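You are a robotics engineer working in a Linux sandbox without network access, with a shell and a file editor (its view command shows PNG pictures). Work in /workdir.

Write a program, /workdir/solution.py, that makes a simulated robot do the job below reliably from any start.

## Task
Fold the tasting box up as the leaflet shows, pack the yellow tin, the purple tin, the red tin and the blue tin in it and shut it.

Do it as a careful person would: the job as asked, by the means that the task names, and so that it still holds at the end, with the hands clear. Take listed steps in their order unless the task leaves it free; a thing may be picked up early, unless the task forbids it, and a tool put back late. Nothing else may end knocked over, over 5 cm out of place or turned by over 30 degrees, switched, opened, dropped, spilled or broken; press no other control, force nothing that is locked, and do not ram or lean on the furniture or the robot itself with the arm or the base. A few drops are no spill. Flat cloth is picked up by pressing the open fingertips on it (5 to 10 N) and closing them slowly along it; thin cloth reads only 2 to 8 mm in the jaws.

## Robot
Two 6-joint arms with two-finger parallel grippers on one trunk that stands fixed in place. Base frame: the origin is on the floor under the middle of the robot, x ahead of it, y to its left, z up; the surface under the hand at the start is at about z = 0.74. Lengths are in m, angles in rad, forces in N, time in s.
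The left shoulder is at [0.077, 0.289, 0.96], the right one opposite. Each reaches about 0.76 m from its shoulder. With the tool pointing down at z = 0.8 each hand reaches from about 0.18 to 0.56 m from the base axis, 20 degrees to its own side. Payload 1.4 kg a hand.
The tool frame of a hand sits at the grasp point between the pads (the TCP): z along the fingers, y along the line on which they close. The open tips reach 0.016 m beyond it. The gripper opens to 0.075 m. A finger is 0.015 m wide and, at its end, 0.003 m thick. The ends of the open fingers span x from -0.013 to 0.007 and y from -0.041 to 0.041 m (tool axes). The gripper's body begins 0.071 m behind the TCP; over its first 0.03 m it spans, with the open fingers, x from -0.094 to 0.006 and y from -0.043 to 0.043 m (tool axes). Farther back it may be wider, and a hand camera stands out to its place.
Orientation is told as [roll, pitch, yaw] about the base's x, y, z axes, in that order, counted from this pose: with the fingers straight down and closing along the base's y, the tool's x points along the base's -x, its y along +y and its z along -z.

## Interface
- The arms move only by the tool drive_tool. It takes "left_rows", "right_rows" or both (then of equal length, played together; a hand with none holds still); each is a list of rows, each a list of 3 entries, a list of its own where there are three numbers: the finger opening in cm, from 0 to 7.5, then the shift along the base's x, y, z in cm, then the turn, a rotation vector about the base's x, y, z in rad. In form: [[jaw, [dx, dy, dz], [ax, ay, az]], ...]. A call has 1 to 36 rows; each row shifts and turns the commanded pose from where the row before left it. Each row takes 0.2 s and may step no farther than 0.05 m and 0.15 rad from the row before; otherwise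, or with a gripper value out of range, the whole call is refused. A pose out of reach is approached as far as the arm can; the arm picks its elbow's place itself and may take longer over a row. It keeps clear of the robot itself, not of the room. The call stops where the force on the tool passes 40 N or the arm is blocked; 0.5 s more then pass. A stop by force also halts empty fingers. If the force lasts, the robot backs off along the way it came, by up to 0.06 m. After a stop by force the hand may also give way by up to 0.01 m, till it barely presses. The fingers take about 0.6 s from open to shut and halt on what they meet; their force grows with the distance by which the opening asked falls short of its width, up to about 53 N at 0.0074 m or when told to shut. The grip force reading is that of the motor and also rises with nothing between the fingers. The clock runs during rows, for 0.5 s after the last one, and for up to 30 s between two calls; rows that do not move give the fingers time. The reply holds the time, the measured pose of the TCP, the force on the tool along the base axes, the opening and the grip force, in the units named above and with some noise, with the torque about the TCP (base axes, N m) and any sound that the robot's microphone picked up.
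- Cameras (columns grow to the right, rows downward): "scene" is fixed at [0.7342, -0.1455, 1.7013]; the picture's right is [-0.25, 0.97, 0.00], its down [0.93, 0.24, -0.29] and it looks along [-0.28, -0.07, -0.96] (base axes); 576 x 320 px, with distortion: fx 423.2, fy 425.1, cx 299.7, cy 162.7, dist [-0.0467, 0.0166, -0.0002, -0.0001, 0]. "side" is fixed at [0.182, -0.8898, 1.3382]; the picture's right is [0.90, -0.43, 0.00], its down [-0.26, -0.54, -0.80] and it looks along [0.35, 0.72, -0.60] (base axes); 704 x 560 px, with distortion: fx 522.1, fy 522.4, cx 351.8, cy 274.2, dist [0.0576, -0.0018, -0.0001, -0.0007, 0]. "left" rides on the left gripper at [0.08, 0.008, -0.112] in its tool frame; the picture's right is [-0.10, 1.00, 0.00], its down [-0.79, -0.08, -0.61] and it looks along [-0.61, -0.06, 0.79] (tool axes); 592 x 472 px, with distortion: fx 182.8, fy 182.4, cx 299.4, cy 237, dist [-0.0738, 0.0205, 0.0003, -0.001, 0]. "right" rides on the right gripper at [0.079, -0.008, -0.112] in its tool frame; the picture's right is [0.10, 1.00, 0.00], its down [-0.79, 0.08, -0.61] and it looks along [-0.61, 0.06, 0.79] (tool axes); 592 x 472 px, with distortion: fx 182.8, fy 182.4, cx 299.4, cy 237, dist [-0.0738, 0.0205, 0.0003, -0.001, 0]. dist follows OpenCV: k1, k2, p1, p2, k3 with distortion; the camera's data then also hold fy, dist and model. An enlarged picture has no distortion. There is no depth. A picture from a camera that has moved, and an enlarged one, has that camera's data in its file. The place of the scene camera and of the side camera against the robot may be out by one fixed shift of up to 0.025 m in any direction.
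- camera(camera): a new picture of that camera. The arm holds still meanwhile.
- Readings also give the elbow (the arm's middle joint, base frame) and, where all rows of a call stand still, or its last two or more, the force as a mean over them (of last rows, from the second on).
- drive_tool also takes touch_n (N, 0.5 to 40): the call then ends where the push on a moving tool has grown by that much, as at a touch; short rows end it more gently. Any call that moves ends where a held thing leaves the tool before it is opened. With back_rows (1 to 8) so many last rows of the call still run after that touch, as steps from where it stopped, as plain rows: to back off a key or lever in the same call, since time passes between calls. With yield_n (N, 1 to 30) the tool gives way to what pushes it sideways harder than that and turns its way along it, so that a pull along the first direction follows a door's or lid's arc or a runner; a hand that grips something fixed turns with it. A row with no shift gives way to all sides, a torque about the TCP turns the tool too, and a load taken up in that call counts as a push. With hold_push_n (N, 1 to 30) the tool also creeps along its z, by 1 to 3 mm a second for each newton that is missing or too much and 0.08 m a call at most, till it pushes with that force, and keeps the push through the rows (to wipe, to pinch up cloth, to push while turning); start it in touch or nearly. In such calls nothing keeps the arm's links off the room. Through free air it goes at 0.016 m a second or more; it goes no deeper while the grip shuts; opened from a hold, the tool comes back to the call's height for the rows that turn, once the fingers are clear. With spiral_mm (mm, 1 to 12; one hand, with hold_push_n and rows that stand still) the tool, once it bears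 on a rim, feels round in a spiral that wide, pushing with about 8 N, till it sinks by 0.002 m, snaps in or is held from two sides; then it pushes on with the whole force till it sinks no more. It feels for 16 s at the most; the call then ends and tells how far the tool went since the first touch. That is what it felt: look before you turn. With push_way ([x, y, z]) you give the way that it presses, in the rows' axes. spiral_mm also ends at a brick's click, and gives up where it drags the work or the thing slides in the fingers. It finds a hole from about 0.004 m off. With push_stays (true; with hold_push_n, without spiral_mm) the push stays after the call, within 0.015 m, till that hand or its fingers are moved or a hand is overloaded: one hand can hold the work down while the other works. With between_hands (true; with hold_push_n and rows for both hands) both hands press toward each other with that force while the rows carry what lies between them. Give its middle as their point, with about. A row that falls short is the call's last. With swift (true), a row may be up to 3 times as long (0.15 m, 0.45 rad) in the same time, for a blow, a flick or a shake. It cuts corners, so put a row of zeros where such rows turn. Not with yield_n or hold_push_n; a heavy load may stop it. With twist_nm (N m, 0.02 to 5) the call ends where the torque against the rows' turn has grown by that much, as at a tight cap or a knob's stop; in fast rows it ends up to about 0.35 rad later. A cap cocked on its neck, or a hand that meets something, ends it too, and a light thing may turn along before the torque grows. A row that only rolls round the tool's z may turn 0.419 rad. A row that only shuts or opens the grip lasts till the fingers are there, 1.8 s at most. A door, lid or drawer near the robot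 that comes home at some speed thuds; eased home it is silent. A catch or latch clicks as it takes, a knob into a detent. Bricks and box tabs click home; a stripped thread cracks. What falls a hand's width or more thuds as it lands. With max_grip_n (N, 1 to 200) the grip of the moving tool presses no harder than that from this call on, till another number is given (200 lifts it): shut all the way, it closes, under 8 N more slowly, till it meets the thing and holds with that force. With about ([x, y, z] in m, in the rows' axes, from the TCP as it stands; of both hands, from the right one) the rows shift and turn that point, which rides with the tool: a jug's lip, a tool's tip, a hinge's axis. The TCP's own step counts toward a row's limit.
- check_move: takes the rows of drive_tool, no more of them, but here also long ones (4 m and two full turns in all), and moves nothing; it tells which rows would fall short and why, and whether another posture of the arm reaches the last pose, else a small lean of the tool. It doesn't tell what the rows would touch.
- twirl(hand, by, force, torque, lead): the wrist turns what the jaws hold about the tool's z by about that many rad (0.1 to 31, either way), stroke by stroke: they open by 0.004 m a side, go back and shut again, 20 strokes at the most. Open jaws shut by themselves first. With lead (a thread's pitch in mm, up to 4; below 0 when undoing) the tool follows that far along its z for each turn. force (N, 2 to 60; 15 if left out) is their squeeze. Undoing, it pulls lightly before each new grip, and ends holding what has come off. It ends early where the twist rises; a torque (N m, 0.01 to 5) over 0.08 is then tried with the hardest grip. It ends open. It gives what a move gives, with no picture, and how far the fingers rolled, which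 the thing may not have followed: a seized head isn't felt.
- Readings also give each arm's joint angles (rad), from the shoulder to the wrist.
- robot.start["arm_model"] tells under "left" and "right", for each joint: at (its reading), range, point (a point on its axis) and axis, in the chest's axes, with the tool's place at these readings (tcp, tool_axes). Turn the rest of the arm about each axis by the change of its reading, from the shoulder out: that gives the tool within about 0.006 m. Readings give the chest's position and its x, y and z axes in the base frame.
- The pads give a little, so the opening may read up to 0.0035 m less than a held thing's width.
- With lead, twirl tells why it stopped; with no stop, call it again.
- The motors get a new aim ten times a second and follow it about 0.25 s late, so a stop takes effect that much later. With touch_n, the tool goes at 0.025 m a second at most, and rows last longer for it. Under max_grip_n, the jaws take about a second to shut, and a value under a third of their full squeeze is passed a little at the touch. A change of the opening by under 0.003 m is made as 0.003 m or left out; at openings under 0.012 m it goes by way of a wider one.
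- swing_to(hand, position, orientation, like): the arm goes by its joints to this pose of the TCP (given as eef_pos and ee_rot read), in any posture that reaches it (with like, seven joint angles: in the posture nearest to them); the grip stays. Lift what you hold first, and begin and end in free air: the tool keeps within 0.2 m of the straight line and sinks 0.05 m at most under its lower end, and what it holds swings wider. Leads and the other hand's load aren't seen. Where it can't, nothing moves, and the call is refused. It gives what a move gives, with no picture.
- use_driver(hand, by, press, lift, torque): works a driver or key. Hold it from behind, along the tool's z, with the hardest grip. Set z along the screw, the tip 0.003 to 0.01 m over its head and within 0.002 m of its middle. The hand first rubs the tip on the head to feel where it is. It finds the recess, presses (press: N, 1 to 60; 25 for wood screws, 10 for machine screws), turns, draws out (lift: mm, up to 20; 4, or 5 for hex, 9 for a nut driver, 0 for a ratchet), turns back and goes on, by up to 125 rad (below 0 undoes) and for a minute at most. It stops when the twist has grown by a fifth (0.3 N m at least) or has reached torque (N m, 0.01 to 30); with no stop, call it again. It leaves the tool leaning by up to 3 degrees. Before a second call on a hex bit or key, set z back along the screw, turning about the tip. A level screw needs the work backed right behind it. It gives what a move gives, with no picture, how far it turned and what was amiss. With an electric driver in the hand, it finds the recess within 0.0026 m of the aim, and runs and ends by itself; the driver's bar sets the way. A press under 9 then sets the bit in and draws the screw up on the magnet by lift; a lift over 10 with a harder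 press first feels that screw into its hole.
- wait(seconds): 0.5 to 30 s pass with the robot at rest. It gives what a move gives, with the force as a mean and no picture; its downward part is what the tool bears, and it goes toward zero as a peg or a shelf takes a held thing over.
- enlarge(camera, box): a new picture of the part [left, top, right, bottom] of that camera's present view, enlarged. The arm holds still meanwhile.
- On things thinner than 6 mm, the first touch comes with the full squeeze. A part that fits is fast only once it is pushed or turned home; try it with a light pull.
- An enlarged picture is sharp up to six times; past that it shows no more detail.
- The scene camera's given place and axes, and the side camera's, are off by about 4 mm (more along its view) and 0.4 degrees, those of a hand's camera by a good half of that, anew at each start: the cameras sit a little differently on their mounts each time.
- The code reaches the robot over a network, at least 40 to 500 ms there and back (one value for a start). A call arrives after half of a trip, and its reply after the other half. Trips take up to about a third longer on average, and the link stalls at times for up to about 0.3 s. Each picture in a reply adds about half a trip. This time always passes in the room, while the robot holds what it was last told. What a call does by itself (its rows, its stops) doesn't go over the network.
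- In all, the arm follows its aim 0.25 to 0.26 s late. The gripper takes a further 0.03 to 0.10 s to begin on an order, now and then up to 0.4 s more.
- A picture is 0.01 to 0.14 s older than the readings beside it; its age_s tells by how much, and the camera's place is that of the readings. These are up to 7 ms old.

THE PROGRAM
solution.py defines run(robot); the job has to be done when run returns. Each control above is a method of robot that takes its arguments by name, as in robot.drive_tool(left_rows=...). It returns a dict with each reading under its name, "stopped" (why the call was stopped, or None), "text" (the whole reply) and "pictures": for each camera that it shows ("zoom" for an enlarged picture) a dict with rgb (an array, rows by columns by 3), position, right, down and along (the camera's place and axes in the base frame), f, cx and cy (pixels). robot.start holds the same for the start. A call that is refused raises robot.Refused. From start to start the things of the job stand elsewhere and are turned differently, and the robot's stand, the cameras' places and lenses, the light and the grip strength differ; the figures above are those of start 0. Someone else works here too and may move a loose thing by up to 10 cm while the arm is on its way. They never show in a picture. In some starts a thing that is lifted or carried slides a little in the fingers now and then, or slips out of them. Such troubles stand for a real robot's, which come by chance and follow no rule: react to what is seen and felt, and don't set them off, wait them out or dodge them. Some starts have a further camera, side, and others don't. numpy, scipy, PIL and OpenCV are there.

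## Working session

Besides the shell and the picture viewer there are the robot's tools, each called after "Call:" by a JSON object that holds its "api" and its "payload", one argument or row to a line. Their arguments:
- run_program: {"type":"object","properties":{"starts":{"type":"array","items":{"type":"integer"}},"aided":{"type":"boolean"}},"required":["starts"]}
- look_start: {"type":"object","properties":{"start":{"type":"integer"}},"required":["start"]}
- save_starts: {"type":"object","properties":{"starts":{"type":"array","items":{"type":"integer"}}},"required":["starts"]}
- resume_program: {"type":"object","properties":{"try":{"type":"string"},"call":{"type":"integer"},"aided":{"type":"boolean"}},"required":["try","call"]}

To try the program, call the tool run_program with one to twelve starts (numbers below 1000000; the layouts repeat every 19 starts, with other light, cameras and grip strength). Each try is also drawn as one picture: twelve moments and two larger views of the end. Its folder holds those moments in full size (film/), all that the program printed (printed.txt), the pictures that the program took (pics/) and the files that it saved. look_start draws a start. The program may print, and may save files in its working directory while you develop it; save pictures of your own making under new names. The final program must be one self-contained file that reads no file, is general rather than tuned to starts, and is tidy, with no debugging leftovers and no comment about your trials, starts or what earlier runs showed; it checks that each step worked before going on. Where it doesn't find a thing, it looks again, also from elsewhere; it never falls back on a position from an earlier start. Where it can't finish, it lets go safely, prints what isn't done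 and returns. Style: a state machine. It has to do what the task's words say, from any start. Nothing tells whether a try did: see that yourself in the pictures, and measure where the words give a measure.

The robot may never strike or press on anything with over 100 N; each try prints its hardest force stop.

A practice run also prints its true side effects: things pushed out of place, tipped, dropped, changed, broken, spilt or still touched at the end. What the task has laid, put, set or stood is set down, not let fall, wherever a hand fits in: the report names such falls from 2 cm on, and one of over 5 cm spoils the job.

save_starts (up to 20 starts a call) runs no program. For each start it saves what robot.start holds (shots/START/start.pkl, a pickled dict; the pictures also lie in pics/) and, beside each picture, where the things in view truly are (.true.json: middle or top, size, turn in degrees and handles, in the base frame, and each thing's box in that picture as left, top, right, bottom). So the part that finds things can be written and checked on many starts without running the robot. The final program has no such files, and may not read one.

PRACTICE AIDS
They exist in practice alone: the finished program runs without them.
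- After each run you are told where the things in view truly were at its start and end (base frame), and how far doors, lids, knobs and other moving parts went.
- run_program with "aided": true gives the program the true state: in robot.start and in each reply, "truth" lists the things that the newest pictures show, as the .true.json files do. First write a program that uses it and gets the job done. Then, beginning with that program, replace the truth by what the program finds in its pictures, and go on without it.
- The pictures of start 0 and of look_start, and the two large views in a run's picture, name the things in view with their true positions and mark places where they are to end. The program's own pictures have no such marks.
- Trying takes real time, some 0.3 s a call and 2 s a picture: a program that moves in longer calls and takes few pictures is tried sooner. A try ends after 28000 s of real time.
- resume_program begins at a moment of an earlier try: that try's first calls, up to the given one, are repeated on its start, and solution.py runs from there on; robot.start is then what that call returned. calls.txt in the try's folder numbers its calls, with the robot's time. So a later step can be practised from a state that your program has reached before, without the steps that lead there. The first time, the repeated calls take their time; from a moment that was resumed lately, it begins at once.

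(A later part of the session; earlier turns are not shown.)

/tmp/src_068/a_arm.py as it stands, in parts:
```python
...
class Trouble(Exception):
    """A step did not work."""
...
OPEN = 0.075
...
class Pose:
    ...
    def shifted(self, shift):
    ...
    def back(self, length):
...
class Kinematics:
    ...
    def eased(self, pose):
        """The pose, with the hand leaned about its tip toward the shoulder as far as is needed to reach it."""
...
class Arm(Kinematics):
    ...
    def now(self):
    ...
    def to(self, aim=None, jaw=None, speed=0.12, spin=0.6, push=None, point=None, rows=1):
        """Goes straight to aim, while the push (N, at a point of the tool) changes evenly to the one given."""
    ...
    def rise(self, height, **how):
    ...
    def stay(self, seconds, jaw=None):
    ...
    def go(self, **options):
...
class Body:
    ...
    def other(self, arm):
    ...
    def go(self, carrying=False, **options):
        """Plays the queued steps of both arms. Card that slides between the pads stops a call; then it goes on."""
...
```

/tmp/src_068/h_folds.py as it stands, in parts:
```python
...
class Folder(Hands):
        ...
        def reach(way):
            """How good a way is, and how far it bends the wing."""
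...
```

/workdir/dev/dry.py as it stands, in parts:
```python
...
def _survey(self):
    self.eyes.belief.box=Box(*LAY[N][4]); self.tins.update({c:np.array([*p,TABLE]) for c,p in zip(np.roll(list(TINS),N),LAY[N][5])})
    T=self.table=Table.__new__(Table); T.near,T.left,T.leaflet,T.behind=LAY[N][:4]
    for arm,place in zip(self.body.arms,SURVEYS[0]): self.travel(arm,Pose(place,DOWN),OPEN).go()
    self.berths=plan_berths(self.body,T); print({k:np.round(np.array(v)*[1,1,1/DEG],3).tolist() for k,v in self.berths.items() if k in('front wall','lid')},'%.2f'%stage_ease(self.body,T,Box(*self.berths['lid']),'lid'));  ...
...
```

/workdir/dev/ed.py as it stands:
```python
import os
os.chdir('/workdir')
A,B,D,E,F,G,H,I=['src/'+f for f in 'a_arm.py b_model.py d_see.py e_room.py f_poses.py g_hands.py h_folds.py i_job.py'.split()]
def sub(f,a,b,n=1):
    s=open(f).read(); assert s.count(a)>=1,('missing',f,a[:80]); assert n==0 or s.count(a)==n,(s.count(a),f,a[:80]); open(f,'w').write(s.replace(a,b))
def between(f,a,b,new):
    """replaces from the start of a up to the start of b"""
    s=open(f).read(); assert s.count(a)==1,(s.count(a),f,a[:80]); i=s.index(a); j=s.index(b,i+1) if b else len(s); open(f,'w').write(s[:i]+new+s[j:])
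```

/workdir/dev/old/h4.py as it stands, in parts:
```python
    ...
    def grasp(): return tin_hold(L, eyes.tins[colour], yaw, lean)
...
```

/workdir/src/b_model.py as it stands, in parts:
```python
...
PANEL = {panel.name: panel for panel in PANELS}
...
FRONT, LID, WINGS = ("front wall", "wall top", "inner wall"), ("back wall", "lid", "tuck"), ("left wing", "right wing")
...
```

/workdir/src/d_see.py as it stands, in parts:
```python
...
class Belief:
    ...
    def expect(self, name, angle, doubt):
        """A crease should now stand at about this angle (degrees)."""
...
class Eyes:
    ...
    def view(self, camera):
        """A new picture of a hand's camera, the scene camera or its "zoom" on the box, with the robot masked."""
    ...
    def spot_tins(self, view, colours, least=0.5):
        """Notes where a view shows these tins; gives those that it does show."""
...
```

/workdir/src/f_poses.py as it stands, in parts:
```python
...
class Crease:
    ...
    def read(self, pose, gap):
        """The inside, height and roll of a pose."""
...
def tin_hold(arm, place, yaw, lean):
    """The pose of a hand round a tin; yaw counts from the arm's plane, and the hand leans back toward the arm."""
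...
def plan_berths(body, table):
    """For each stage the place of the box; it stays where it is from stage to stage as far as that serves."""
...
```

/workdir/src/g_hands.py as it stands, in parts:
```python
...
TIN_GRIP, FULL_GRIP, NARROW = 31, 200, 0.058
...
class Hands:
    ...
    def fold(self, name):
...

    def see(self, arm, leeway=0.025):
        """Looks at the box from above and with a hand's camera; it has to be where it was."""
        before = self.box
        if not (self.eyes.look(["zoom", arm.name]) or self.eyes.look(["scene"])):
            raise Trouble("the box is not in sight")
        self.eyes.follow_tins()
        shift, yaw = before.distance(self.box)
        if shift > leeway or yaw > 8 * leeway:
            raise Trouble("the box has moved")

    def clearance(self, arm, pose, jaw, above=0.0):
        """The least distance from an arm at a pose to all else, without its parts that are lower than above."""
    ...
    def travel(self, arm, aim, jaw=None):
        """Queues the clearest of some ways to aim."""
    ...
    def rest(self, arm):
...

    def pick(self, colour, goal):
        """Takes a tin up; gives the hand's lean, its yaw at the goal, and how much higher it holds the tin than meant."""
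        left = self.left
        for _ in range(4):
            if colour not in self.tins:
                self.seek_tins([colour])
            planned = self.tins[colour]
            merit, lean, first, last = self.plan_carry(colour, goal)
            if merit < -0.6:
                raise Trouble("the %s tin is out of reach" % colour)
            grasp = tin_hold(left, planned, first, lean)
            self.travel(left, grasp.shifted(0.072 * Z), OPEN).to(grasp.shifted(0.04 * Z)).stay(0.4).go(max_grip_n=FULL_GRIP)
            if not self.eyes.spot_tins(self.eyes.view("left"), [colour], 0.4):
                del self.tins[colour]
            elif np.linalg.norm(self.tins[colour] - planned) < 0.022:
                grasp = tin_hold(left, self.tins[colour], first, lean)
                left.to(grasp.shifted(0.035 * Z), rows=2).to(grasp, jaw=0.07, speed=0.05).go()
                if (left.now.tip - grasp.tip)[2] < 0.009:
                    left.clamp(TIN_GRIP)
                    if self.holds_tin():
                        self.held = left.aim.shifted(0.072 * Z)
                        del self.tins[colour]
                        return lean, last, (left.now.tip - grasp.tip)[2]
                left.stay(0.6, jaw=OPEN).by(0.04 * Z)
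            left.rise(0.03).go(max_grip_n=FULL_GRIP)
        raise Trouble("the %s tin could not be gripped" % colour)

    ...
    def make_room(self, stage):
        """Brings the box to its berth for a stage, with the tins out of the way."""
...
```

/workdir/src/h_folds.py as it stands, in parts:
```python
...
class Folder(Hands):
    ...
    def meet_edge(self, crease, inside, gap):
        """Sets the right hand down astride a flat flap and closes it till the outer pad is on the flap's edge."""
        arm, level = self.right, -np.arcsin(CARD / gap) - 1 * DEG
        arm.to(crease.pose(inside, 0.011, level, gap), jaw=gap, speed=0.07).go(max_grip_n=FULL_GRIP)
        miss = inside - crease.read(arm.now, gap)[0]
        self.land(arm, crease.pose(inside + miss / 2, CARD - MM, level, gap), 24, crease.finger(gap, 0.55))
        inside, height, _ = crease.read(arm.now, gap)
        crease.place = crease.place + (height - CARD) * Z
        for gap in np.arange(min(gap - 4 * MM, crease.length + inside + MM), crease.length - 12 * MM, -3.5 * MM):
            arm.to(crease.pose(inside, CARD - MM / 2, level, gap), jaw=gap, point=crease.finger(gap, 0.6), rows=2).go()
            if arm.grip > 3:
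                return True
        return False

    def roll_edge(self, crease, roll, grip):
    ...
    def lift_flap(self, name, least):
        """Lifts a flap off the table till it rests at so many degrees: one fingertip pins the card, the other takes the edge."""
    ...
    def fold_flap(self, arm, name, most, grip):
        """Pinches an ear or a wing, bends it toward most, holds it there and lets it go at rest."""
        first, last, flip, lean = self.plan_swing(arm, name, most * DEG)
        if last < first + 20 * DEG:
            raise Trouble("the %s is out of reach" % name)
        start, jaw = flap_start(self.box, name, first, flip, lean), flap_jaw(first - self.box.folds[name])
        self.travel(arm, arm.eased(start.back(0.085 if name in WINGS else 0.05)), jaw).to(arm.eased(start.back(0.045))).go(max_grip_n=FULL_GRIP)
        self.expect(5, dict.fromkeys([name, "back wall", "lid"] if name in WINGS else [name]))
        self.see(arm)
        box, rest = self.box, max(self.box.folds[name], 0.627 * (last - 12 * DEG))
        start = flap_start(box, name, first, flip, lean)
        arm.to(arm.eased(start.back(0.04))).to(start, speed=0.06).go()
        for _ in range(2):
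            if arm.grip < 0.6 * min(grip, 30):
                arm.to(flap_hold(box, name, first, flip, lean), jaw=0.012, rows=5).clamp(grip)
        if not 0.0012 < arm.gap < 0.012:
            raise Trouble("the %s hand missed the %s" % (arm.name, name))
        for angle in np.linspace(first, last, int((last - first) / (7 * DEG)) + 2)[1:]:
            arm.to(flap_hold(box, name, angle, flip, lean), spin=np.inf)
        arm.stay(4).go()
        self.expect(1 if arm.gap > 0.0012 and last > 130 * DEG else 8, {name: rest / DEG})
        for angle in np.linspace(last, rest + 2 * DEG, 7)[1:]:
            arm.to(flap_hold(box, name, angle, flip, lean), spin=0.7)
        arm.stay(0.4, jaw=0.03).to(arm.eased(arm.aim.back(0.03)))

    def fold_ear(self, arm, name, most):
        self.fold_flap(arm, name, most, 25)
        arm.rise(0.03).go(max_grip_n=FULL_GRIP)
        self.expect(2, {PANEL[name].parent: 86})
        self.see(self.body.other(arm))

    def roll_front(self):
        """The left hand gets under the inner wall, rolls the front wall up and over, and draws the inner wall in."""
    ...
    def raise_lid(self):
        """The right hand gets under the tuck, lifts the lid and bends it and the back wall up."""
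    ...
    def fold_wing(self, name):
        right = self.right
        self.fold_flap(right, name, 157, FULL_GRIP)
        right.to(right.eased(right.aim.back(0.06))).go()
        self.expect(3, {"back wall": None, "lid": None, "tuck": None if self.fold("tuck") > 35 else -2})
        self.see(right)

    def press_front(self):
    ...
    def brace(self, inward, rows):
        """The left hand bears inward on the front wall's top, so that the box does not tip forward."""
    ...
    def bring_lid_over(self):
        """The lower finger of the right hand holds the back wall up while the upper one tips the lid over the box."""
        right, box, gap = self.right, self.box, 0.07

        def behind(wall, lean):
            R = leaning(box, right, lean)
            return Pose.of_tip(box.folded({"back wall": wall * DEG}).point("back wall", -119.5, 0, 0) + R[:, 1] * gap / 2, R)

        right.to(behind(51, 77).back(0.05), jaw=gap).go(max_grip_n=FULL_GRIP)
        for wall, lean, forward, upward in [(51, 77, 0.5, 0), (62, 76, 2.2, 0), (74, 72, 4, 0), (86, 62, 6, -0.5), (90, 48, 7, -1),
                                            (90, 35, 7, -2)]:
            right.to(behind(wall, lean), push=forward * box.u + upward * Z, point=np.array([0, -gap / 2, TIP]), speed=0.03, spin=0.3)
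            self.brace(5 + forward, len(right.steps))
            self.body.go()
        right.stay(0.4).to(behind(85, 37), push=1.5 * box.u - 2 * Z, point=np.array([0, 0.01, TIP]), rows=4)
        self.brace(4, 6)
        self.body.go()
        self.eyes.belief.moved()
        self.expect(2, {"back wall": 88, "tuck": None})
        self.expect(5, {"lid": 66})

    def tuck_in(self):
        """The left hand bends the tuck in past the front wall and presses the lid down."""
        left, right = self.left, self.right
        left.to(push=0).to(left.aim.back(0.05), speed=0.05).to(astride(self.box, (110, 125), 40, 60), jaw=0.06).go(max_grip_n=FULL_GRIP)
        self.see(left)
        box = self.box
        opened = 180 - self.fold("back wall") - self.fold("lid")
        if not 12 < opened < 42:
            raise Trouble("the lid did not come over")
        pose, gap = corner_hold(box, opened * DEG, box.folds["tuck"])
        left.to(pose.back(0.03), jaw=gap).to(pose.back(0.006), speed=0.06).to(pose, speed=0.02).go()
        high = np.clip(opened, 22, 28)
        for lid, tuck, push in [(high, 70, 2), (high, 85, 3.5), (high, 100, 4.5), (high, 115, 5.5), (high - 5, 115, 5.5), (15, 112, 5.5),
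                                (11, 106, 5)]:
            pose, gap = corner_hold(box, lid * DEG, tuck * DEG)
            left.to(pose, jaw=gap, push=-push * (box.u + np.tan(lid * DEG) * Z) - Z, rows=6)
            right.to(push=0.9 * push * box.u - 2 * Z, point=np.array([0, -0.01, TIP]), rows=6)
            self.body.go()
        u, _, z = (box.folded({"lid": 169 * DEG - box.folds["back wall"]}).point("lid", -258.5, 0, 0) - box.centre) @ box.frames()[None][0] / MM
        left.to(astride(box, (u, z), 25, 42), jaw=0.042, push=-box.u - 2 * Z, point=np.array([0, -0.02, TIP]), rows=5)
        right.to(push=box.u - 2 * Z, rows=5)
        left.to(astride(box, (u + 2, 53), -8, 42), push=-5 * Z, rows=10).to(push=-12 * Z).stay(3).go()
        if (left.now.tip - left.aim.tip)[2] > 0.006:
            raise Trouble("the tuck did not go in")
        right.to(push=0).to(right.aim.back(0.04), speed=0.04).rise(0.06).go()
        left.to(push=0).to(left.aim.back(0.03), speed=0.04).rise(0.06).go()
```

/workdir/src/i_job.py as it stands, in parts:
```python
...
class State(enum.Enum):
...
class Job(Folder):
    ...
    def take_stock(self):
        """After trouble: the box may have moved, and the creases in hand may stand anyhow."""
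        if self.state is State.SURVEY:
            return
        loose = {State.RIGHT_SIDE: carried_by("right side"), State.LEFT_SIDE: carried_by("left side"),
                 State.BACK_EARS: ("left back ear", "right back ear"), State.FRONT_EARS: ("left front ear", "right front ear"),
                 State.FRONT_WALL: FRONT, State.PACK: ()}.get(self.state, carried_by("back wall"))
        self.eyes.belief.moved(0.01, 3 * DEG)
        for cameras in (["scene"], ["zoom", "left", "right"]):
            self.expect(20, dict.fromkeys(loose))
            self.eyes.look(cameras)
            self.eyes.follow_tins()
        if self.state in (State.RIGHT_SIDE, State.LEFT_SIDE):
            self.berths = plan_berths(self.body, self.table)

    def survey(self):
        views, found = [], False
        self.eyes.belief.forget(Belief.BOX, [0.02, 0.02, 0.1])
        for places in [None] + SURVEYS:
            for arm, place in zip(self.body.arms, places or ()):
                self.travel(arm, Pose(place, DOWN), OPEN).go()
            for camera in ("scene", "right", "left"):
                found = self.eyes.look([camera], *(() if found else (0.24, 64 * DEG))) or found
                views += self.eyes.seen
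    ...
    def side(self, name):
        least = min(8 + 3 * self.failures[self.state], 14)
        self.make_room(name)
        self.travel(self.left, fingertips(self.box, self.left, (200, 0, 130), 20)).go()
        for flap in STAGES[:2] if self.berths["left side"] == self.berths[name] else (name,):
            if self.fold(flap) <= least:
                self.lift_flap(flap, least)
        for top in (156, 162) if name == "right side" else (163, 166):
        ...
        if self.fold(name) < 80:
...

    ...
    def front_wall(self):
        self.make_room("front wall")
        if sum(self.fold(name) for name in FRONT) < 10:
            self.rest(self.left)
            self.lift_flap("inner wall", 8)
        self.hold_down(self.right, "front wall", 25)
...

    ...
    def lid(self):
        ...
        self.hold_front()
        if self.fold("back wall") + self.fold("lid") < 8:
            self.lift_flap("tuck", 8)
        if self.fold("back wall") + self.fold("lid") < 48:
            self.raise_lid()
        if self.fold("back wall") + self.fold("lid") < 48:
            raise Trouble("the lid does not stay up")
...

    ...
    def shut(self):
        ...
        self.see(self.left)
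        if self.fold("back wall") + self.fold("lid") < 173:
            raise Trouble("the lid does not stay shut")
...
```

```bash
cd /workdir && sed -n '/^class Belief/,$p' src/d_see.py
```

```text
class Belief:
    """Where the box is, how it is folded and how far the arms and the scene camera are off, with the covariance."""

    BOX, FOLDS, SCENE = slice(0, 3), slice(3, 3 + len(PANELS)), slice(20, 26)
    LASTING, PASSING = {"left": slice(26, 32), "right": slice(32, 38)}, {"left": slice(38, 44), "right": slice(44, 50)}
    PASSING_SPREAD = np.array([0.15, 0.2, 0.25, 0.45, 0.45, 0.3]) * DEG

    def __init__(self):
        lasting = np.array([0.5, 0.7, 0.9, 1.8, 1.8, 2.5]) * DEG
        self.box, self.errors, self.found, self.share = Box(0.38, -0.1, 90 * DEG), np.zeros(50), 0.0, 0.0
        self.unchecked = set()
        self.spread = np.diag(np.r_[np.ones(3), [0.1 * DEG] * len(PANELS), [0.013] * 3, [0.3 * DEG] * 3, lasting, lasting,
                                    np.tile(self.PASSING_SPREAD, 2)] ** 2)

    def offset(self, arm):
        return self.errors[self.LASTING[arm.name]] + self.errors[self.PASSING[arm.name]]

    def forget(self, part, spread):
        self.spread[part, :] = self.spread[:, part] = 0
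        self.spread[part, part] = np.diag(np.square(spread))

    def moved(self, shift=0.003, yaw=1 * DEG, to=None):
        """The box may have moved by about this much, from where it was or from the place given."""
        self.box = self.box if to is None else self.box.place(*to)
        self.spread[self.BOX, self.BOX] += np.diag(np.square([shift, shift, yaw]))

    def expect(self, name, angle, doubt):
        """A crease should now stand at about this angle (degrees)."""
        index = 3 + NAMES.index(name)
        self.box = self.box.folded({name: angle * DEG})
        self.forget(slice(index, index + 1), [doubt * DEG])
        self.unchecked.add(name)

    def doubt(self, name):
        index = 3 + NAMES.index(name)
        return np.sqrt(self.spread[index, index])

    def placed(self, view):
        """The view with its camera where it is believed to be."""
        view = copy.copy(view)
        if view.arm:
            hand = view.arm.pose(view.joints + self.offset(view.arm))
            view.eye, view.axes = hand.p + hand.R @ view.mount[0], hand.R @ view.mount[1]
        else:
            view.eye, view.axes = view.mount[0] + self.errors[20:23], turn(self.errors[23:26]) @ view.mount[1]
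        return view

    def fit(self, view, names):
        """Learns from the rims of the named panels in a view; tells how much of their outline was found and should have been."""
        self.moved(0.001, 0.3 * DEG)
        view, link = self.placed(view), np.zeros((26, len(self.errors)))
        link[6:, :20] = np.eye(20)
        if view.arm:
            link[:6, self.LASTING[view.arm.name]] = link[:6, self.PASSING[view.arm.name]] = view.arm.rates(view.joints, view.eye)
        else:
            link[:6, self.SCENE] = np.eye(6)
        prior = link @ self.spread @ link.T + np.diag(np.r_[[0.2 * MM] * 3, [0.1 * DEG] * 3, [1e-5] * 20] ** 2)
        self.box, change, spread, found, due = fit_box(view, self.box, prior, names)
        gain = np.linalg.solve(prior, link @ self.spread).T
        self.errors += gain @ change
        self.spread -= gain @ (prior - spread) @ gain.T
        self.spread = (self.spread + self.spread.T) / 2
        return found, due

    def after(self, views, table):
        """The belief after some views: the panels whose folds are known are fitted, then new and unknown folds are sought."""
        doubts = {name: max(self.doubt(name), 3 * DEG) for name in NAMES if self.doubt(name) > 4.5 * DEG or name in self.unchecked}
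        unknown = [name for name in doubts if doubts[name] > 9 * DEG]
        belief = copy.deepcopy(self)
        belief.fit_all(views, set(NAMES) - carried_by(*unknown))
        if doubts:
            witnesses = [Witness(belief.placed(view), belief.box, table, carried_by(*doubts)) for view in views]
            box = search_folds(witnesses, belief.box, doubts)
            changed = [name for name in doubts if name in unknown or abs(box.folds[name] - belief.box.folds[name]) > 7 * DEG]
            if changed:
                belief = copy.deepcopy(self)
                for name in changed:
                    belief.expect(name, box.folds[name] / DEG, np.clip(doubts[name] / DEG, 5, 10))
                belief.fit_all(views, NAMES)
        belief.spread[self.FOLDS, self.FOLDS] += np.diag(0.1 * np.minimum(np.diag(self.spread)[self.FOLDS], (15 * DEG) ** 2))
        belief.unchecked = set()
        return belief

    def fit_all(self, views, names):
        self.found, due = np.sum([self.fit(view, names) for view in views], axis=0)
        self.share = self.found / due


class Eyes:
    """Takes pictures and keeps the belief."""

    def __init__(self, body):
        self.body, self.belief, self.mounts, self.greys = body, Belief(), {}, {}
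        self.tins, self.table, self.overview, self.seen = {}, None, None, []

    @property
    def box(self):
        return self.belief.box

    def picture(self, camera):
        if camera != "zoom":
            return self.body.robot.camera(camera=camera)["pictures"][camera]
        view = self.belief.placed(self.overview or self.view("scene"))
        pixels, margin = view.project(self.box.rims()), 0.06 * view.focal[0]
        window = np.r_[np.clip(pixels.min(axis=0) - margin, 0, view.size - 40), np.clip(pixels.max(axis=0) + margin, 40, view.size)]
        return self.body.robot.enlarge(camera="scene", box=window.round().tolist())["pictures"]["zoom"]

    def view(self, camera):
        """A new picture of a hand's camera, the scene camera or its "zoom" on the box, with the robot masked."""
        view = View(self.picture(camera))
        view.arm, view.mount = getattr(self.body, camera, None), (view.eye, view.axes)
        if arm := view.arm:
            read = arm.read
            if camera not in self.mounts:
                self.mounts[camera] = ((view.eye - read.p) @ read.R + camera_slip(view, read, arm.gap), read.R.T @ view.axes)
            view.mount, view.joints = self.mounts[camera], arm.joints(arm.now) - arm.offset
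            self.belief.spread[Belief.PASSING[camera], Belief.PASSING[camera]] += np.diag(Belief.PASSING_SPREAD ** 2)
        view = self.belief.placed(view)
        near = view.trunk() | view.hidden(arm.balls(arm.now, arm.gap) if arm else (), 2)
        far = view.hidden(np.vstack([other.balls(other.now, other.gap) for other in self.body.arms if other is not arm]), 10)
        view.blocked = near | far
        pixels = view.project(square_grid(0.3, 0.01) * [0.55, 1, 0] + [0.42, -0.05, TABLE])
        colours = sample(view.rgb, pixels)[view.shows(pixels)] + 1
        if camera != "zoom" and len(colours) > (800 if camera in self.greys else 50):
            ranked = colours[np.argsort(colours[:, 0] / colours[:, 2])]
            self.greys[camera] = np.median(ranked[len(ranked) // 10:len(ranked) // 5], axis=0)
        view.balance(self.greys.get(camera if arm else "scene", np.array([1.15, 1.08, 1.0])))
        card = cv2.erode((view.warmth > 0.19).astype(np.uint8), np.ones((5, 5)))
        view.blocked = near | far & (1 - cv2.dilate(card, np.ones((13, 13))))
        self.overview = view if camera == "scene" else self.overview
        return view

    def spot_tins(self, view, colours, least=0.5):
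        """Notes where a view shows these tins; gives those that it does show."""
        found = {colour: find_tin(view, colour) for colour in colours}
        found = {colour: place for colour, (place, share) in found.items() if share >= least}
        self.tins.update(found)
        return found

    def follow_tins(self):
        """Notes the tins that the newest look shows well away from where they were."""
        for colour, known in list(self.tins.items()):
            place, share = max((find_tin(view, colour) for view in self.seen), key=lambda pair: pair[1])
            if share >= 0.6 and np.linalg.norm(place - known) > 0.03:
                self.tins[colour] = place

    def look(self, cameras, far=0.12, turned=30 * DEG):
        """Looks at the box, and seeks it that far around if it is not where it should be; tells whether it was found."""
        wholes = [self.view(camera) for camera in cameras]
        views = [copy.copy(whole) for whole in wholes]
        for view in views:
            view.blocked = view.blocked | view.hidden([np.r_[place + TIN_HEIGHT / 2 * Z, 0.029] for place in self.tins.values()], 3)
        self.belief.moved(0.002, 0.6 * DEG)
        best = self.belief.after(views, self.table)
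        if best.share < 0.8:
            place = search_box(views, best.box if best.share > 0.5 else self.box, square_grid(far, far / 15), np.linspace(-turned, turned, 17))
            if np.linalg.norm(place.centre - best.box.centre) > 0.008 or abs(place.yaw - best.box.yaw) > 4 * DEG:
                other = copy.deepcopy(self.belief)
                other.box = other.box.place(*place.centre[:2], place.yaw)
                other.forget(Belief.BOX, [0.02, 0.02, 6 * DEG])
                best = max(best, other.after(views, self.table), key=lambda belief: belief.found * belief.share)
        self.share = best.share
        if best.share > 0.5:
            for colour, place in self.tins.items():
                if self.box.holds(place):
                    self.tins[colour] = best.box.centre + turn((best.box.yaw - self.box.yaw) * Z) @ (place - self.box.centre)
            self.belief = best
            for each in self.body.arms:
                each.correct(best.offset(each))
        self.seen = [self.belief.placed(whole) for whole in wholes]
        return best.share > 0.5
```

```bash
cd /workdir && sed -n '/^def find_tin/,/^class Belief/p' src/d_see.py && cat dev/off.py dev/m.py && grep -n "tins4[4-9]\|tins5[0-5]" runs/066_start2/log.txt | head -12; python3 dev/m.py 066_start2 46 47 48 49
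```

```text
def find_tin(view, colour, floor=TABLE):
    """Where the foot of a tin stands and how much of its outline, or that of its lid's label, bears that out, from 0 to 1."""
    hue, spread, least = TINS[colour]
    hsv = cv2.cvtColor(view.even, cv2.COLOR_RGB2HSV)
    mask = (np.abs(wrap((hsv[..., 0] - hue) * DEG)) < spread * DEG) & (hsv[..., 1] > least) & (hsv[..., 1] * hsv[..., 2] > 10)
    _, labels, stats, middles = cv2.connectedComponentsWithStats(mask.astype(np.uint8))
    coloured = np.argwhere((labels > 0) & (stats[labels, cv2.CC_STAT_AREA] > 4))[:, ::-1]
    found = [(None, 0.0)]
    for label in 1 + np.argsort(-stats[1:, cv2.CC_STAT_AREA])[:5]:
        foot = view.ground(middles[label], floor + TIN_HEIGHT / 2)[0] - TIN_HEIGHT / 2 * Z
        size = np.sqrt(cv2.contourArea(cv2.convexHull(view.project(foot + TIN_SHAPE).astype(np.float32))))
        near = coloured[np.linalg.norm(coloured - middles[label], axis=1) < 1.1 * size]
        if stats[label, cv2.CC_STAT_AREA] > 150 and unit(view.eye - foot)[2] > 0.68:
            found.append(fit_outline(view, np.argwhere(labels == label)[:, ::-1], LABEL_SHAPE, floor, 0.45))
        if len(near):
            found.append(fit_outline(view, near, TIN_SHAPE, floor, 1))
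    return max(found, key=lambda pair: pair[1])


FINGER_OUTLINE = np.array([(-43, 0, -40), (-20.5, 0, -5), (-5, 0, 14.3), (6.5, 0, 14.3), (6.5, 2.66, 14.3), (8, 6.55, -14.4),
                           (8, 19.3, -45)]) * MM


def camera_slip(view, pose, gap):
    """How far (tool axes) a hand's camera sits from its given place, by the outline of the fingers in its picture."""
    edges, counts = np.diff(FINGER_OUTLINE, axis=0), [8, 7, 4, 2, 8, 10]
    half = np.vstack([a + np.outer((np.arange(n) + 0.5) / n, e) for a, e, n in zip(FINGER_OUTLINE, edges, counts)]) + gap / 2 * Y
    ways = np.repeat(edges, counts, axis=0) / 20
    points = pose.p + np.vstack([half, half * [1, -1, 1]]) @ pose.R.T
    ways = np.vstack([ways, ways * [-1, 1, -1]]) @ pose.R.T
    slip, rows = np.zeros(3), np.arange(len(points))
    for reach in (9, 6, 3, 2):
        pixels = view.project(points - slip)
        normal = (view.project(points - slip + ways) - pixels)[:, ::-1] * [1, -1]
        normal *= np.sign(normal[0] @ (view.project(pose.p) - pixels[0])) / np.linalg.norm(normal, axis=1, keepdims=True)
        steps = np.arange(-reach - 2, reach + 3)
        profile = sample(view.rgb.mean(axis=2), pixels[:, None] + steps[:, None] * normal[:, None])
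        rise = profile[:, 2:] - profile[:, :-2]
        best = rise[:, 1:-1].argmax(axis=1) + 1
        left, mid, right = rise[rows, best - 1], rise[rows, best], rise[rows, best + 1]
        found = pixels + (steps[best + 1] + np.clip(0.5 * (right - left) / np.maximum(2 * mid - left - right, 1e-6), -0.5, 0.5))[:, None] * normal
        trust = np.clip((mid - 5) / 10, 0, 1)
        slip = least_squares(lambda s: np.r_[2 * trust * np.sum((view.project(points - s) - found) * normal, axis=1), s / 0.004],
                             slip, loss="cauchy", x_scale=MM).x
    return slip @ pose.R


class Belief:
# offline replay of saved looks
import sys,glob,os,pickle,time
exec(''.join(open(f).read() for f in sorted(glob.glob('/workdir/src/*.py')))+open('/workdir/dev/dbg.py').read())
OPT['quiet']=True; Eyes.look=_look; Eyes.spot_tins=_spot
def load(path):
    """gives job, d; d['cams'] for job.eyes.look(d['cams'],*d['args']); d['first'] says whether this picture begins a look"""
    d=pickle.load(open(path,'rb')); job=J[0]=thaw(d['job'],None); n=int(path[-7:-4]); g=d.get('group'); P={}; T=[]
    d['first']=bool(g and g[0]==n); d['cams'],d['args']=g[1:] if d['first'] else ([d['cam']],())
    for i,c in enumerate(d['cams']):
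        e=pickle.load(open(path[:-7]+'%03d.pkl'%(n+i),'rb')); P[c]=dict(e['picture'],rgb=cv2.imdecode(e['picture']['rgb'],1)); T+=e['truth'] or []
    job.eyes.picture=lambda cam:P[cam]; d['arm']=getattr(job.body,d['cam'],None); d['th']=_names(T); d['rgb']=P[d['cam']]['rgb']; d['P']=P
    b=job.eyes.belief
    if not hasattr(b,'unchecked'): b.unchecked={n for n in NAMES if b.doubt(n)>1.6*DEG}; job.eyes.table=job.__dict__['table']; job.eyes.overview=None; d['first']=True
    return job,d
import pickle,cv2,numpy as np,sys
ims=[]
for n in sys.argv[2:]:
    d=pickle.load(open('/workdir/runs/%s/look%03d.pkl'%(sys.argv[1],int(n)),'rb')); im=cv2.imdecode(d['picture']['rgb'],1)[...,::-1]
    im=cv2.resize(im,(592,int(im.shape[0]*592/im.shape[1]))); im=np.pad(im,((0,472-im.shape[0]),(0,0),(0,0))); cv2.putText(im,n+' '+d['cam']+' '+d['where'],(5,15),0,0.5,(0,0,255)); ims.append(im)
while len(ims)%2: ims.append(ims[0]*0)
cv2.imwrite('/tmp/m.png',np.vstack([np.hstack(ims[i:i+2]) for i in range(0,len(ims),2)]))
297:  tins46 y -;
299:  tins47 y -;
301:  tins48 y 0.193 0.201 err -4 2 z0.756 tilt 0;
303:  tins49 y -;
305:  tins50 y -;
307:  tins51 y 0.195 0.200 err -2 1 z0.756 tilt 0;
309:  tins52 y -;
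311:  tins53 y -;
313:  tins54 y 0.195 0.203 err -2 4 z0.756 tilt 0;
315:  tins55 y -;
```

View /tmp/m.png

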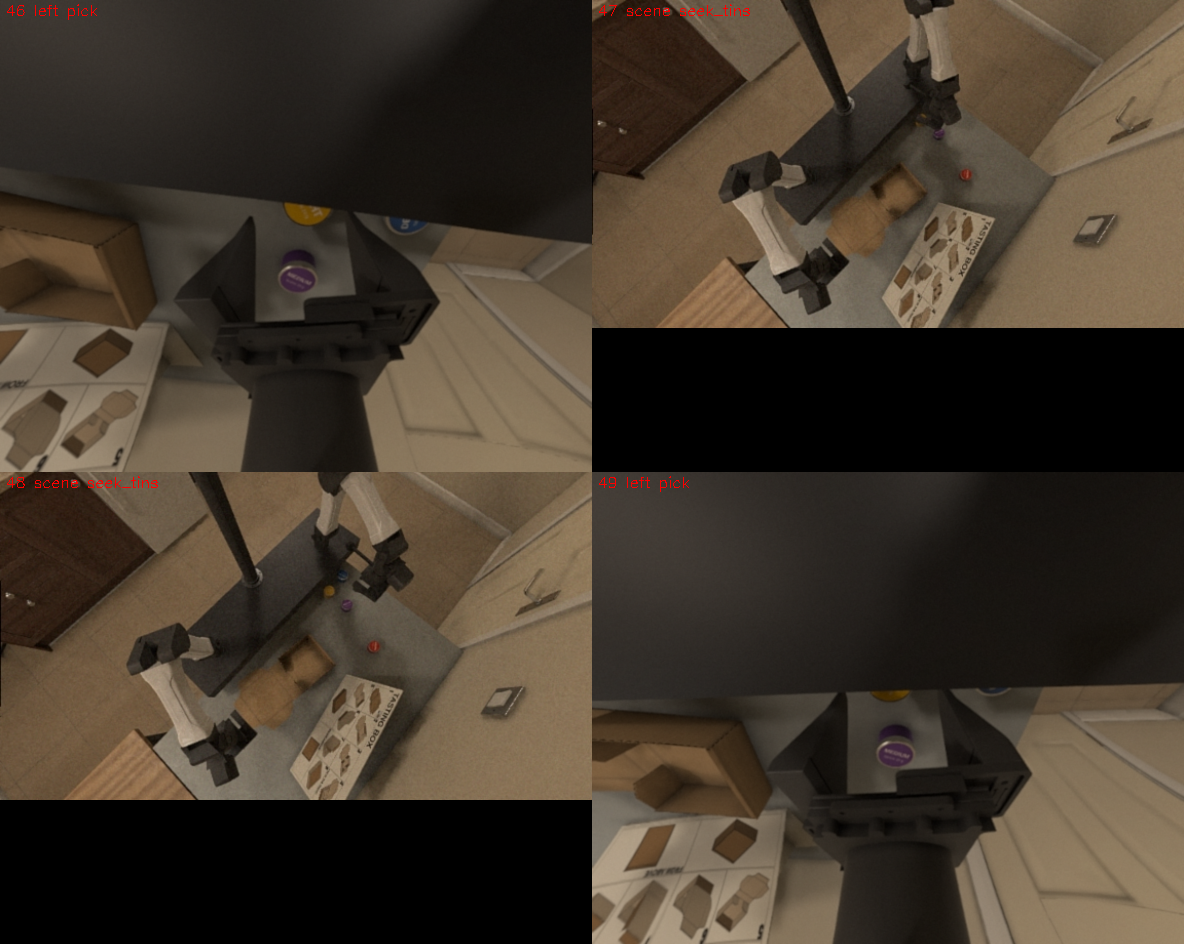

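```bash
cd /workdir && cat > /tmp/e1.py <<'EOF'
exec(open('/workdir/dev/ed.py').read())
sub(G,'''    def pick(self, colour, goal):''','''    def sight_tin(self, colour, grasp):
        """Looks at a tin from just over it and, as the trunk may hide it there, from farther out; tells whether it was seen."""
        left, farther = self.left, grasp.shifted(0.07 * (X + Z))
        self.travel(left, grasp.shifted(0.072 * Z), OPEN).to(grasp.shifted(0.04 * Z)).stay(0.4).go(max_grip_n=FULL_GRIP)
        if self.eyes.spot_tins(self.eyes.view("left"), [colour], 0.4):
            return True
        if self.clearance(left, farther, OPEN) < 0.01:
            return False
        left.to(grasp.shifted(0.072 * Z)).to(farther).stay(0.4).go()
        seen = self.eyes.spot_tins(self.eyes.view("left"), [colour], 0.4)
        left.to(grasp.shifted(0.072 * Z)).to(grasp.shifted(0.04 * Z)).go()
        return bool(seen)

    def pick(self, colour, goal):''')
sub(G,'''            grasp = tin_hold(left, planned, first, lean)
            self.travel(left, grasp.shifted(0.072 * Z), OPEN).to(grasp.shifted(0.04 * Z)).stay(0.4).go(max_grip_n=FULL_GRIP)
            if not self.eyes.spot_tins(self.eyes.view("left"), [colour], 0.4):
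''','''            if not self.sight_tin(colour, tin_hold(left, planned, first, lean)):
''')
sub(H,'''        """Pinches an ear or a wing, bends it toward most, holds it there and lets it go at rest."""''','''        """Pinches an ear or a wing, bends it toward most, holds it there and lets it go at rest; tells whether it was in reach."""''')
sub(H,'''            raise Trouble("the %s is out of reach" % name)
        start, jaw''','''            return False
        start, jaw''')
sub(H,'''        arm.stay(0.4, jaw=0.03).to(arm.eased(arm.aim.back(0.03)))

    def fold_ear(self, arm, name, most):
        self.fold_flap(arm, name, most, 25)
        arm.rise(0.03).go(max_grip_n=FULL_GRIP)
        self.expect(2, {PANEL[name].parent: 86})
        self.see(self.body.other(arm))
''','''        arm.stay(0.4, jaw=0.03).to(arm.eased(arm.aim.back(0.03)))
        return True

    def fold_ear(self, arm, name, most):
        if self.fold_flap(arm, name, most, 25):
            arm.rise(0.03).go(max_grip_n=FULL_GRIP)
            self.expect(2, {PANEL[name].parent: 86})
            self.see(self.body.other(arm))
''')
sub(H,'''        self.fold_flap(right, name, 157, FULL_GRIP)
        right.to(right.eased(right.aim.back(0.06))).go()
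        self.expect(3, {"back wall": None, "lid": None, "tuck": None if self.fold("tuck") > 35 else -2})
        self.see(right)
''','''        if self.fold_flap(right, name, 157, FULL_GRIP):
            right.to(right.eased(right.aim.back(0.06))).go()
            self.expect(3, {"back wall": None, "lid": None, "tuck": None if self.fold("tuck") > 35 else -2})
            self.see(right)
''')
sub(H,'''            self.brace(5 + forward, len(right.steps))
            self.body.go()
''','''            self.brace(5 + forward, len(right.steps))
            self.body.go()
            if wall == 90 and (right.now.tip - right.aim.tip)[2] > 0.014:
                raise Trouble("a wing caught on a side")
''')
sub(I,'''            self.berths = plan_berths(self.body, self.table)

    def survey''','''            self.berths = plan_berths(self.body, self.table)
        if self.state is State.SHUT and self.lid_angle() < 120:
            self.expect(1, {name: min(self.fold(name), 86) for name in WINGS})
            self.state = State.WINGS

    def least_lift(self):
        """The angle at which a flap counts as lifted off the table; more is asked after each failure."""
        return min(8 + 3 * self.failures[self.state], 14)

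    def survey''')
sub(I,'''        least = min(8 + 3 * self.failures[self.state], 14)
        self.make_room(name)''','''        self.make_room(name)''')
sub(I,'''            if self.fold(flap) <= least:
                self.lift_flap(flap, least)''','''            self.lift_flap(flap, self.least_lift())''')
sub(I,'''        if sum(self.fold(name) for name in FRONT) < 10:
            self.rest(self.left)
            self.lift_flap("inner wall", 8)''','''        if sum(self.fold(name) for name in FRONT) < self.least_lift() + 2:
            self.rest(self.left)
            self.lift_flap("inner wall", self.least_lift())''')
sub(I,'''        if self.fold("back wall") + self.fold("lid") < 8:
            self.lift_flap("tuck", 8)
        if self.fold("back wall") + self.fold("lid") < 48:
            self.raise_lid()
        if self.fold("back wall") + self.fold("lid") < 48:''','''        if self.lid_angle() < 8:
            self.lift_flap("tuck", self.least_lift())
        if self.lid_angle() < 48:
            self.raise_lid()
        if self.lid_angle() < 48:''')
sub(I,'''        if self.fold("back wall") + self.fold("lid") < 173:''','''        if self.lid_angle() < 173:''')
sub(H,'''opened = 180 - self.fold("back wall") - self.fold("lid")''','''opened = 180 - self.lid_angle()''')
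sub(G,'''    def see(self, arm, leeway=0.025):''','''    def lid_angle(self):
        """How far the lid has come up from the table (degrees); at 180 it is shut."""
        return self.fold("back wall") + self.fold("lid")

    def see(self, arm, leeway=0.025):''')
EOF
python3 /tmp/e1.py && sed -i 's/^def _look(self,\*a): self.count=getattr(self,.count.,0)+1; self.seen=None; return True/def _look(self,*a): self.count=getattr(self,"count",0)+1; self.seen=[None]; return True/' dev/dry.py && time python3 dev/dry.py 0 2 8 2>&1 | cut -c1-160 | head -60
```

```text
--- 0
Stopped: property 'table' of 'Job' object has no setter. Not done: finding the blank and the tins; raising the right side; raising the left side; folding the ba
END SURVEY t18 real 0 cpu 1 looks 0
   carries 0 drags 0
--- 2
Stopped: property 'table' of 'Job' object has no setter. Not done: finding the blank and the tins; raising the right side; raising the left side; folding the ba
END SURVEY t18 real 0 cpu 1 looks 0
   carries 0 drags 0
--- 8
Stopped: property 'table' of 'Job' object has no setter. Not done: finding the blank and the tins; raising the right side; raising the left side; folding the ba
END SURVEY t18 real 0 cpu 1 looks 0
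   carries 0 drags 0
real	0m1.185s
user	0m1.056s
sys	0m0.146s
```

```bash
cd /workdir && sed -i 's/T=self.table=Table/T=self.eyes.table=Table/' dev/dry.py && time python3 dev/dry.py 0 2 8 2>&1 | cut -c1-160 | head -60
```

```text
--- 0
{'front wall': [0.365, -0.085, 86.0], 'lid': [0.392, 0.1, 82.0]} 0.87
The box is folded, packed and shut.
END DONE t725 real 34 cpu 35 looks 59
   carries 7 drags 1
--- 2
{'front wall': [0.325, -0.055, 82.0], 'lid': [0.405, 0.125, 78.0]} 0.73
The box is folded, packed and shut.
!! land<meet_edge r [ 0.245 -0.07   0.74 ] {'trunk': -6}
!! land<hold_down l [ 0.284 -0.022  0.743] {'trunk': -1}
!! seat_tabs r [ 0.306 -0.083  0.743] {'trunk': -2}
carry r [0.192 0.298] [0.273 0.313] m-0.2 lean -30 yaw 10 0
END DONE t783 real 42 cpu 77 looks 66
   carries 8 drags 3
--- 8
{'front wall': [0.365, -0.07, 90.0], 'lid': [0.392, 0.1, 82.0]} 0.87
The box is folded, packed and shut.
END DONE t769 real 38 cpu 115 looks 63
   carries 8 drags 5
real	1m55.056s
user	1m54.605s
sys	0m0.089s
```

```bash
cd /workdir && python3 dev/b.py tries=3
```

```text
(no output)
```

Call:
{"api": "run_program", "payload": {
  "starts": [38,39,40,41,42,43,44,45,46,47],
  "aided": true
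}}

```text
start 38: the program ran to its end; ended at 928 s after 375 calls; force stops 0; side effects: none; picture: runs/070_start38/film.png
truly, at the start (base frame, m): tasting box middle [0.345, -0.209, 0.741], turned 164.0 degrees; tin middle [0.377, 0.12, 0.756], turned 32.0 degrees; tasting box inside top [0.344, -0.211, 0.743], turned 164.0 degrees; tin middle [0.649, 0.095, 0.756], turned -152.0 degrees; tin middle [0.29, 0.169, 0.756], turned -21.0 degrees; tin middle [0.554, -0.001, 0.756], turned -179.0 degrees; tasting box right side middle [0.243, -0.179, 0.741], turned to -0.0 degrees (shut 90.0, open 0.0); tasting box right front ear middle [0.273, -0.076, 0.741], turned to -0.0 degrees (shut 90.0, open 0.0); tasting box front wall middle [0.375, -0.107, 0.741], turned to -0.0 degrees (shut 90.0, open 0.0); tasting box wall top middle [0.383, -0.079, 0.741], turned to -0.0 degrees (shut 90.0, open 0.0); tasting box inner wall middle [0.391, -0.053, 0.741], turned to -0.0 degrees (shut 90.0, open 0.0); tasting box right back ear middle [0.213, -0.281, 0.741], turned to 0.0 degrees (shut 90.0, open 0.0); tasting box back wall middle [0.315, -0.311, 0.741], turned to -0.0 degrees (shut 90.0, open 0.0); tasting box left side middle [0.447, -0.239, 0.741], turned to -0.0 degrees (shut 90.0, open 0.0); tasting box left front ear middle [0.477, -0.136, 0.741], turned to -0.0 degrees (shut 90.0, open 0.0); tasting box left back ear middle [0.417, -0.341, 0.741], turned to 0.0 degrees (shut 90.0, open 0.0)
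truly, at the end (base frame, m): tasting box middle [0.4, 0.1, 0.741], turned 173.0 degrees; tin middle [0.427, 0.065, 0.759], turned 36.0 degrees; tasting box inside top [0.399, 0.098, 0.743], turned 173.0 degrees; tin middle [0.365, 0.074, 0.759], turned -102.0 degrees; tin middle [0.435, 0.123, 0.759], turned -110.0 degrees; tin middle [0.373, 0.131, 0.759], turned 158.0 degrees; tasting box right front ear middle [0.358, 0.184, 0.767], turned to 89.6 degrees (shut 90.0, open 0.0); tasting box wall top middle [0.409, 0.178, 0.791], turned to 93.1 degrees (shut 90.0, open 0.0); tasting box front wall middle [0.41, 0.181, 0.767], turned to 89.4 degrees (shut 90.0, open 0.0); tasting box inner wall middle [0.409, 0.174, 0.766], turned to 86.1 degrees (shut 90.0, open 0.0); tasting box lid flap middle [0.408, 0.169, 0.764], turned to 84.8 degrees (shut 90.0, open 0.0); tasting box right side middle [0.319, 0.11, 0.767], turned to 89.9 degrees (shut 90.0, open 0.0); tasting box right lid wing middle [0.322, 0.105, 0.769], turned to 88.9 degrees (shut 90.0, open 0.0); tasting box left front ear middle [0.461, 0.171, 0.767], turned to 89.6 degrees (shut 90.0, open 0.0); tasting box lid middle [0.399, 0.093, 0.788], turned to 94.9 degrees (shut 90.0, open 0.0); tasting box right back ear middle [0.337, 0.029, 0.767], turned to 89.4 degrees (shut 90.0, open 0.0)
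truly, parts that move: tasting box right side turns from 90 (shut) to 0 (open) degrees: -0 at the start, -0 to 158.3 on the way, 89.9 at the end; tasting box right front ear turns from 90 (shut) to 0 (open) degrees: -0 at the start, -69.6 to 146 on the way, 89.6 at the end; tasting box front wall turns from 90 (shut) to 0 (open) degrees: -0 at the start, -0 to 90.6 on the way, 89.4 at the end; tasting box wall top turns from 90 (shut) to 0 (open) degrees: -0 at the start, -0.2 to 97.4 on the way, 93.1 at the end; tasting box inner wall turns from 90 (shut) to 0 (open) degrees: -0 at the start, -0 to 111.2 on the way, 86.1 at the end; tasting box right back ear turns from 90 (shut) to 0 (open) degrees: 0 at the start, -69.6 to 146.1 on the way, 89.4 at the end; tasting box back wall turns from 90 (shut) to 0 (open) degrees: -0 at the start, -0 to 90.5 on the way, 87.6 at the end; tasting box left side turns from 90 (shut) to 0 (open) degrees: -0 at the start, -0 to 157.5 on the way, 90 at the end
The box is folded, packed and shut.
END DONE t928 real 1450 cpu 78 looks 108

start 39: the program ran to its end; ended at 872 s after 379 calls; force stops 0; side effects: none; picture: runs/070_start39/film.png
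truly, at the start (base frame, m): tasting box middle [0.32, -0.215, 0.741], turned 174.0 degrees; tin middle [0.437, 0.036, 0.756], turned 125.0 degrees; tasting box inside top [0.32, -0.217, 0.743], turned 174.0 degrees; tin middle [0.279, 0.09, 0.756], turned 108.0 degrees; tin middle [0.319, 0.164, 0.756], turned -100.0 degrees; tin middle [0.484, 0.142, 0.756], turned -179.0 degrees; tasting box front wall middle [0.332, -0.109, 0.741], turned to -0.0 degrees (shut 90.0, open 0.0); tasting box wall top middle [0.335, -0.081, 0.741], turned to -0.0 degrees (shut 90.0, open 0.0); tasting box left front ear middle [0.438, -0.12, 0.741], turned to -0.0 degrees (shut 90.0, open 0.0); tasting box left side middle [0.426, -0.227, 0.741], turned to -0.0 degrees (shut 90.0, open 0.0); tasting box inner wall middle [0.338, -0.053, 0.741], turned to 0.0 degrees (shut 90.0, open 0.0); tasting box right front ear middle [0.226, -0.096, 0.741], turned to -0.0 degrees (shut 90.0, open 0.0); tasting box right side middle [0.214, -0.203, 0.741], turned to -0.0 degrees (shut 90.0, open 0.0); tasting box back wall middle [0.309, -0.321, 0.741], turned to -0.0 degrees (shut 90.0, open 0.0); tasting box left back ear middle [0.414, -0.332, 0.741], turned to 0.0 degrees (shut 90.0, open 0.0); box leaflet middle [0.619, -0.268, 0.873], turned -87.0 degrees
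truly, at the end (base frame, m): tasting box middle [0.381, 0.074, 0.741], turned 173.0 degrees; tin middle [0.411, 0.038, 0.759], turned 118.0 degrees; tasting box inside top [0.381, 0.073, 0.743], turned 173.0 degrees; tin middle [0.353, 0.107, 0.759], turned 139.0 degrees; tasting box right front ear middle [0.338, 0.158, 0.767], turned to 89.6 degrees (shut 90.0, open 0.0); tasting box wall top middle [0.39, 0.152, 0.791], turned to 94.0 degrees (shut 90.0, open 0.0); tasting box front wall middle [0.39, 0.156, 0.767], turned to 89.5 degrees (shut 90.0, open 0.0); tasting box inner wall middle [0.39, 0.148, 0.766], turned to 85.1 degrees (shut 90.0, open 0.0); tasting box lid flap middle [0.389, 0.144, 0.764], turned to 84.8 degrees (shut 90.0, open 0.0); tasting box right side middle [0.3, 0.084, 0.767], turned to 89.8 degrees (shut 90.0, open 0.0); tasting box right lid wing middle [0.303, 0.079, 0.769], turned to 88.5 degrees (shut 90.0, open 0.0); tasting box left front ear middle [0.442, 0.146, 0.767], turned to 89.6 degrees (shut 90.0, open 0.0); tasting box lid middle [0.38, 0.067, 0.788], turned to 94.8 degrees (shut 90.0, open 0.0); tasting box right back ear middle [0.318, 0.003, 0.767], turned to 89.4 degrees (shut 90.0, open 0.0); tasting box left lid wing middle [0.456, 0.061, 0.769], turned to 90.7 degrees (shut 90.0, open 0.0); tasting box left side middle [0.462, 0.065, 0.767], turned to 89.8 degrees (shut 90.0, open 0.0)
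truly, parts that move: tasting box front wall turns from 90 (shut) to 0 (open) degrees: -0 at the start, -0.1 to 90.6 on the way, 89.5 at the end; tasting box wall top turns from 90 (shut) to 0 (open) degrees: -0 at the start, -0.1 to 97.2 on the way, 94 at the end; tasting box left front ear turns from 90 (shut) to 0 (open) degrees: -0 at the start, -28.5 to 145.9 on the way, 89.6 at the end; tasting box left side turns from 90 (shut) to 0 (open) degrees: -0 at the start, -0 to 147.6 on the way, 89.8 at the end; tasting box inner wall turns from 90 (shut) to 0 (open) degrees: 0 at the start, -0.2 to 107.2 on the way, 85.1 at the end; tasting box right front ear turns from 90 (shut) to 0 (open) degrees: -0 at the start, -38.2 to 146.3 on the way, 89.6 at the end; tasting box right side turns from 90 (shut) to 0 (open) degrees: -0 at the start, -0 to 149.5 on the way, 89.8 at the end; tasting box back wall turns from 90 (shut) to 0 (open) degrees: -0 at the start, -0.1 to 90.5 on the way, 87.6 at the end
The box is folded, packed and shut.
END DONE t872 real 1397 cpu 87 looks 110

start 40: the program ran to its end; ended at 705 s after 340 calls; force stops 1, the hardest at 40 N; side effects: none; picture: runs/070_start40/film.png
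truly, at the start (base frame, m): tasting box middle [0.26, -0.112, 0.741], turned 168.0 degrees; tin middle [0.197, 0.199, 0.756], turned 34.0 degrees; tasting box inside top [0.259, -0.114, 0.743], turned 168.0 degrees; tin middle [0.385, 0.148, 0.756], turned 64.0 degrees; tin middle [0.493, 0.133, 0.756], turned -61.0 degrees; tin middle [0.192, 0.298, 0.756], turned -169.0 degrees; tasting box front wall middle [0.282, -0.008, 0.741], turned to -0.0 degrees (shut 90.0, open 0.0); tasting box wall top middle [0.288, 0.02, 0.741], turned to -0.0 degrees (shut 90.0, open 0.0); tasting box inner wall middle [0.294, 0.047, 0.741], turned to -0.0 degrees (shut 90.0, open 0.0); tasting box right front ear middle [0.178, 0.015, 0.741], turned to -0.0 degrees (shut 90.0, open 0.0); tasting box right side middle [0.155, -0.09, 0.741], turned to -0.0 degrees (shut 90.0, open 0.0); tasting box left front ear middle [0.386, -0.03, 0.741], turned to -0.0 degrees (shut 90.0, open 0.0); tasting box left side middle [0.364, -0.135, 0.741], turned to -0.0 degrees (shut 90.0, open 0.0); tasting box back wall middle [0.237, -0.217, 0.741], turned to -0.0 degrees (shut 90.0, open 0.0); tasting box right back ear middle [0.133, -0.194, 0.741], turned to 0.0 degrees (shut 90.0, open 0.0); tasting box left back ear middle [0.341, -0.239, 0.741], turned to 0.0 degrees (shut 90.0, open 0.0)
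truly, at the end (base frame, m): tasting box middle [0.327, -0.095, 0.742], turned 172.0 degrees; tin middle [0.197, 0.199, 0.756], turned 34.0 degrees; tasting box inside top [0.326, -0.097, 0.743], turned 172.0 degrees; tin middle [0.295, 0.202, 0.756], turned 66.0 degrees; tin middle [0.519, 0.178, 0.756], turned -54.0 degrees; tin middle [0.192, 0.298, 0.756], turned -169.0 degrees; tasting box lid flap middle [0.284, -0.397, 0.742], turned to 0.2 degrees (shut 90.0, open 0.0); tasting box lid middle [0.298, -0.301, 0.741], turned to 0.0 degrees (shut 90.0, open 0.0); tasting box left lid wing middle [0.393, -0.318, 0.742], turned to 0.3 degrees (shut 90.0, open 0.0); tasting box right lid wing middle [0.202, -0.291, 0.742], turned to 0.4 degrees (shut 90.0, open 0.0); tasting box back wall middle [0.312, -0.201, 0.741], turned to -0.0 degrees (shut 90.0, open 0.0); tasting box left back ear middle [0.369, -0.183, 0.767], turned to 83.9 degrees (shut 90.0, open 0.0); tasting box right back ear middle [0.262, -0.168, 0.766], turned to 83.4 degrees (shut 90.0, open 0.0); tasting box wall top middle [0.342, 0.018, 0.784], turned to 25.8 degrees (shut 90.0, open 0.0); tasting box inner wall middle [0.339, -0.004, 0.796], turned to 80.5 degrees (shut 90.0, open 0.0); tasting box right front ear middle [0.286, -0.009, 0.766], turned to 87.7 degrees (shut 90.0, open 0.0)
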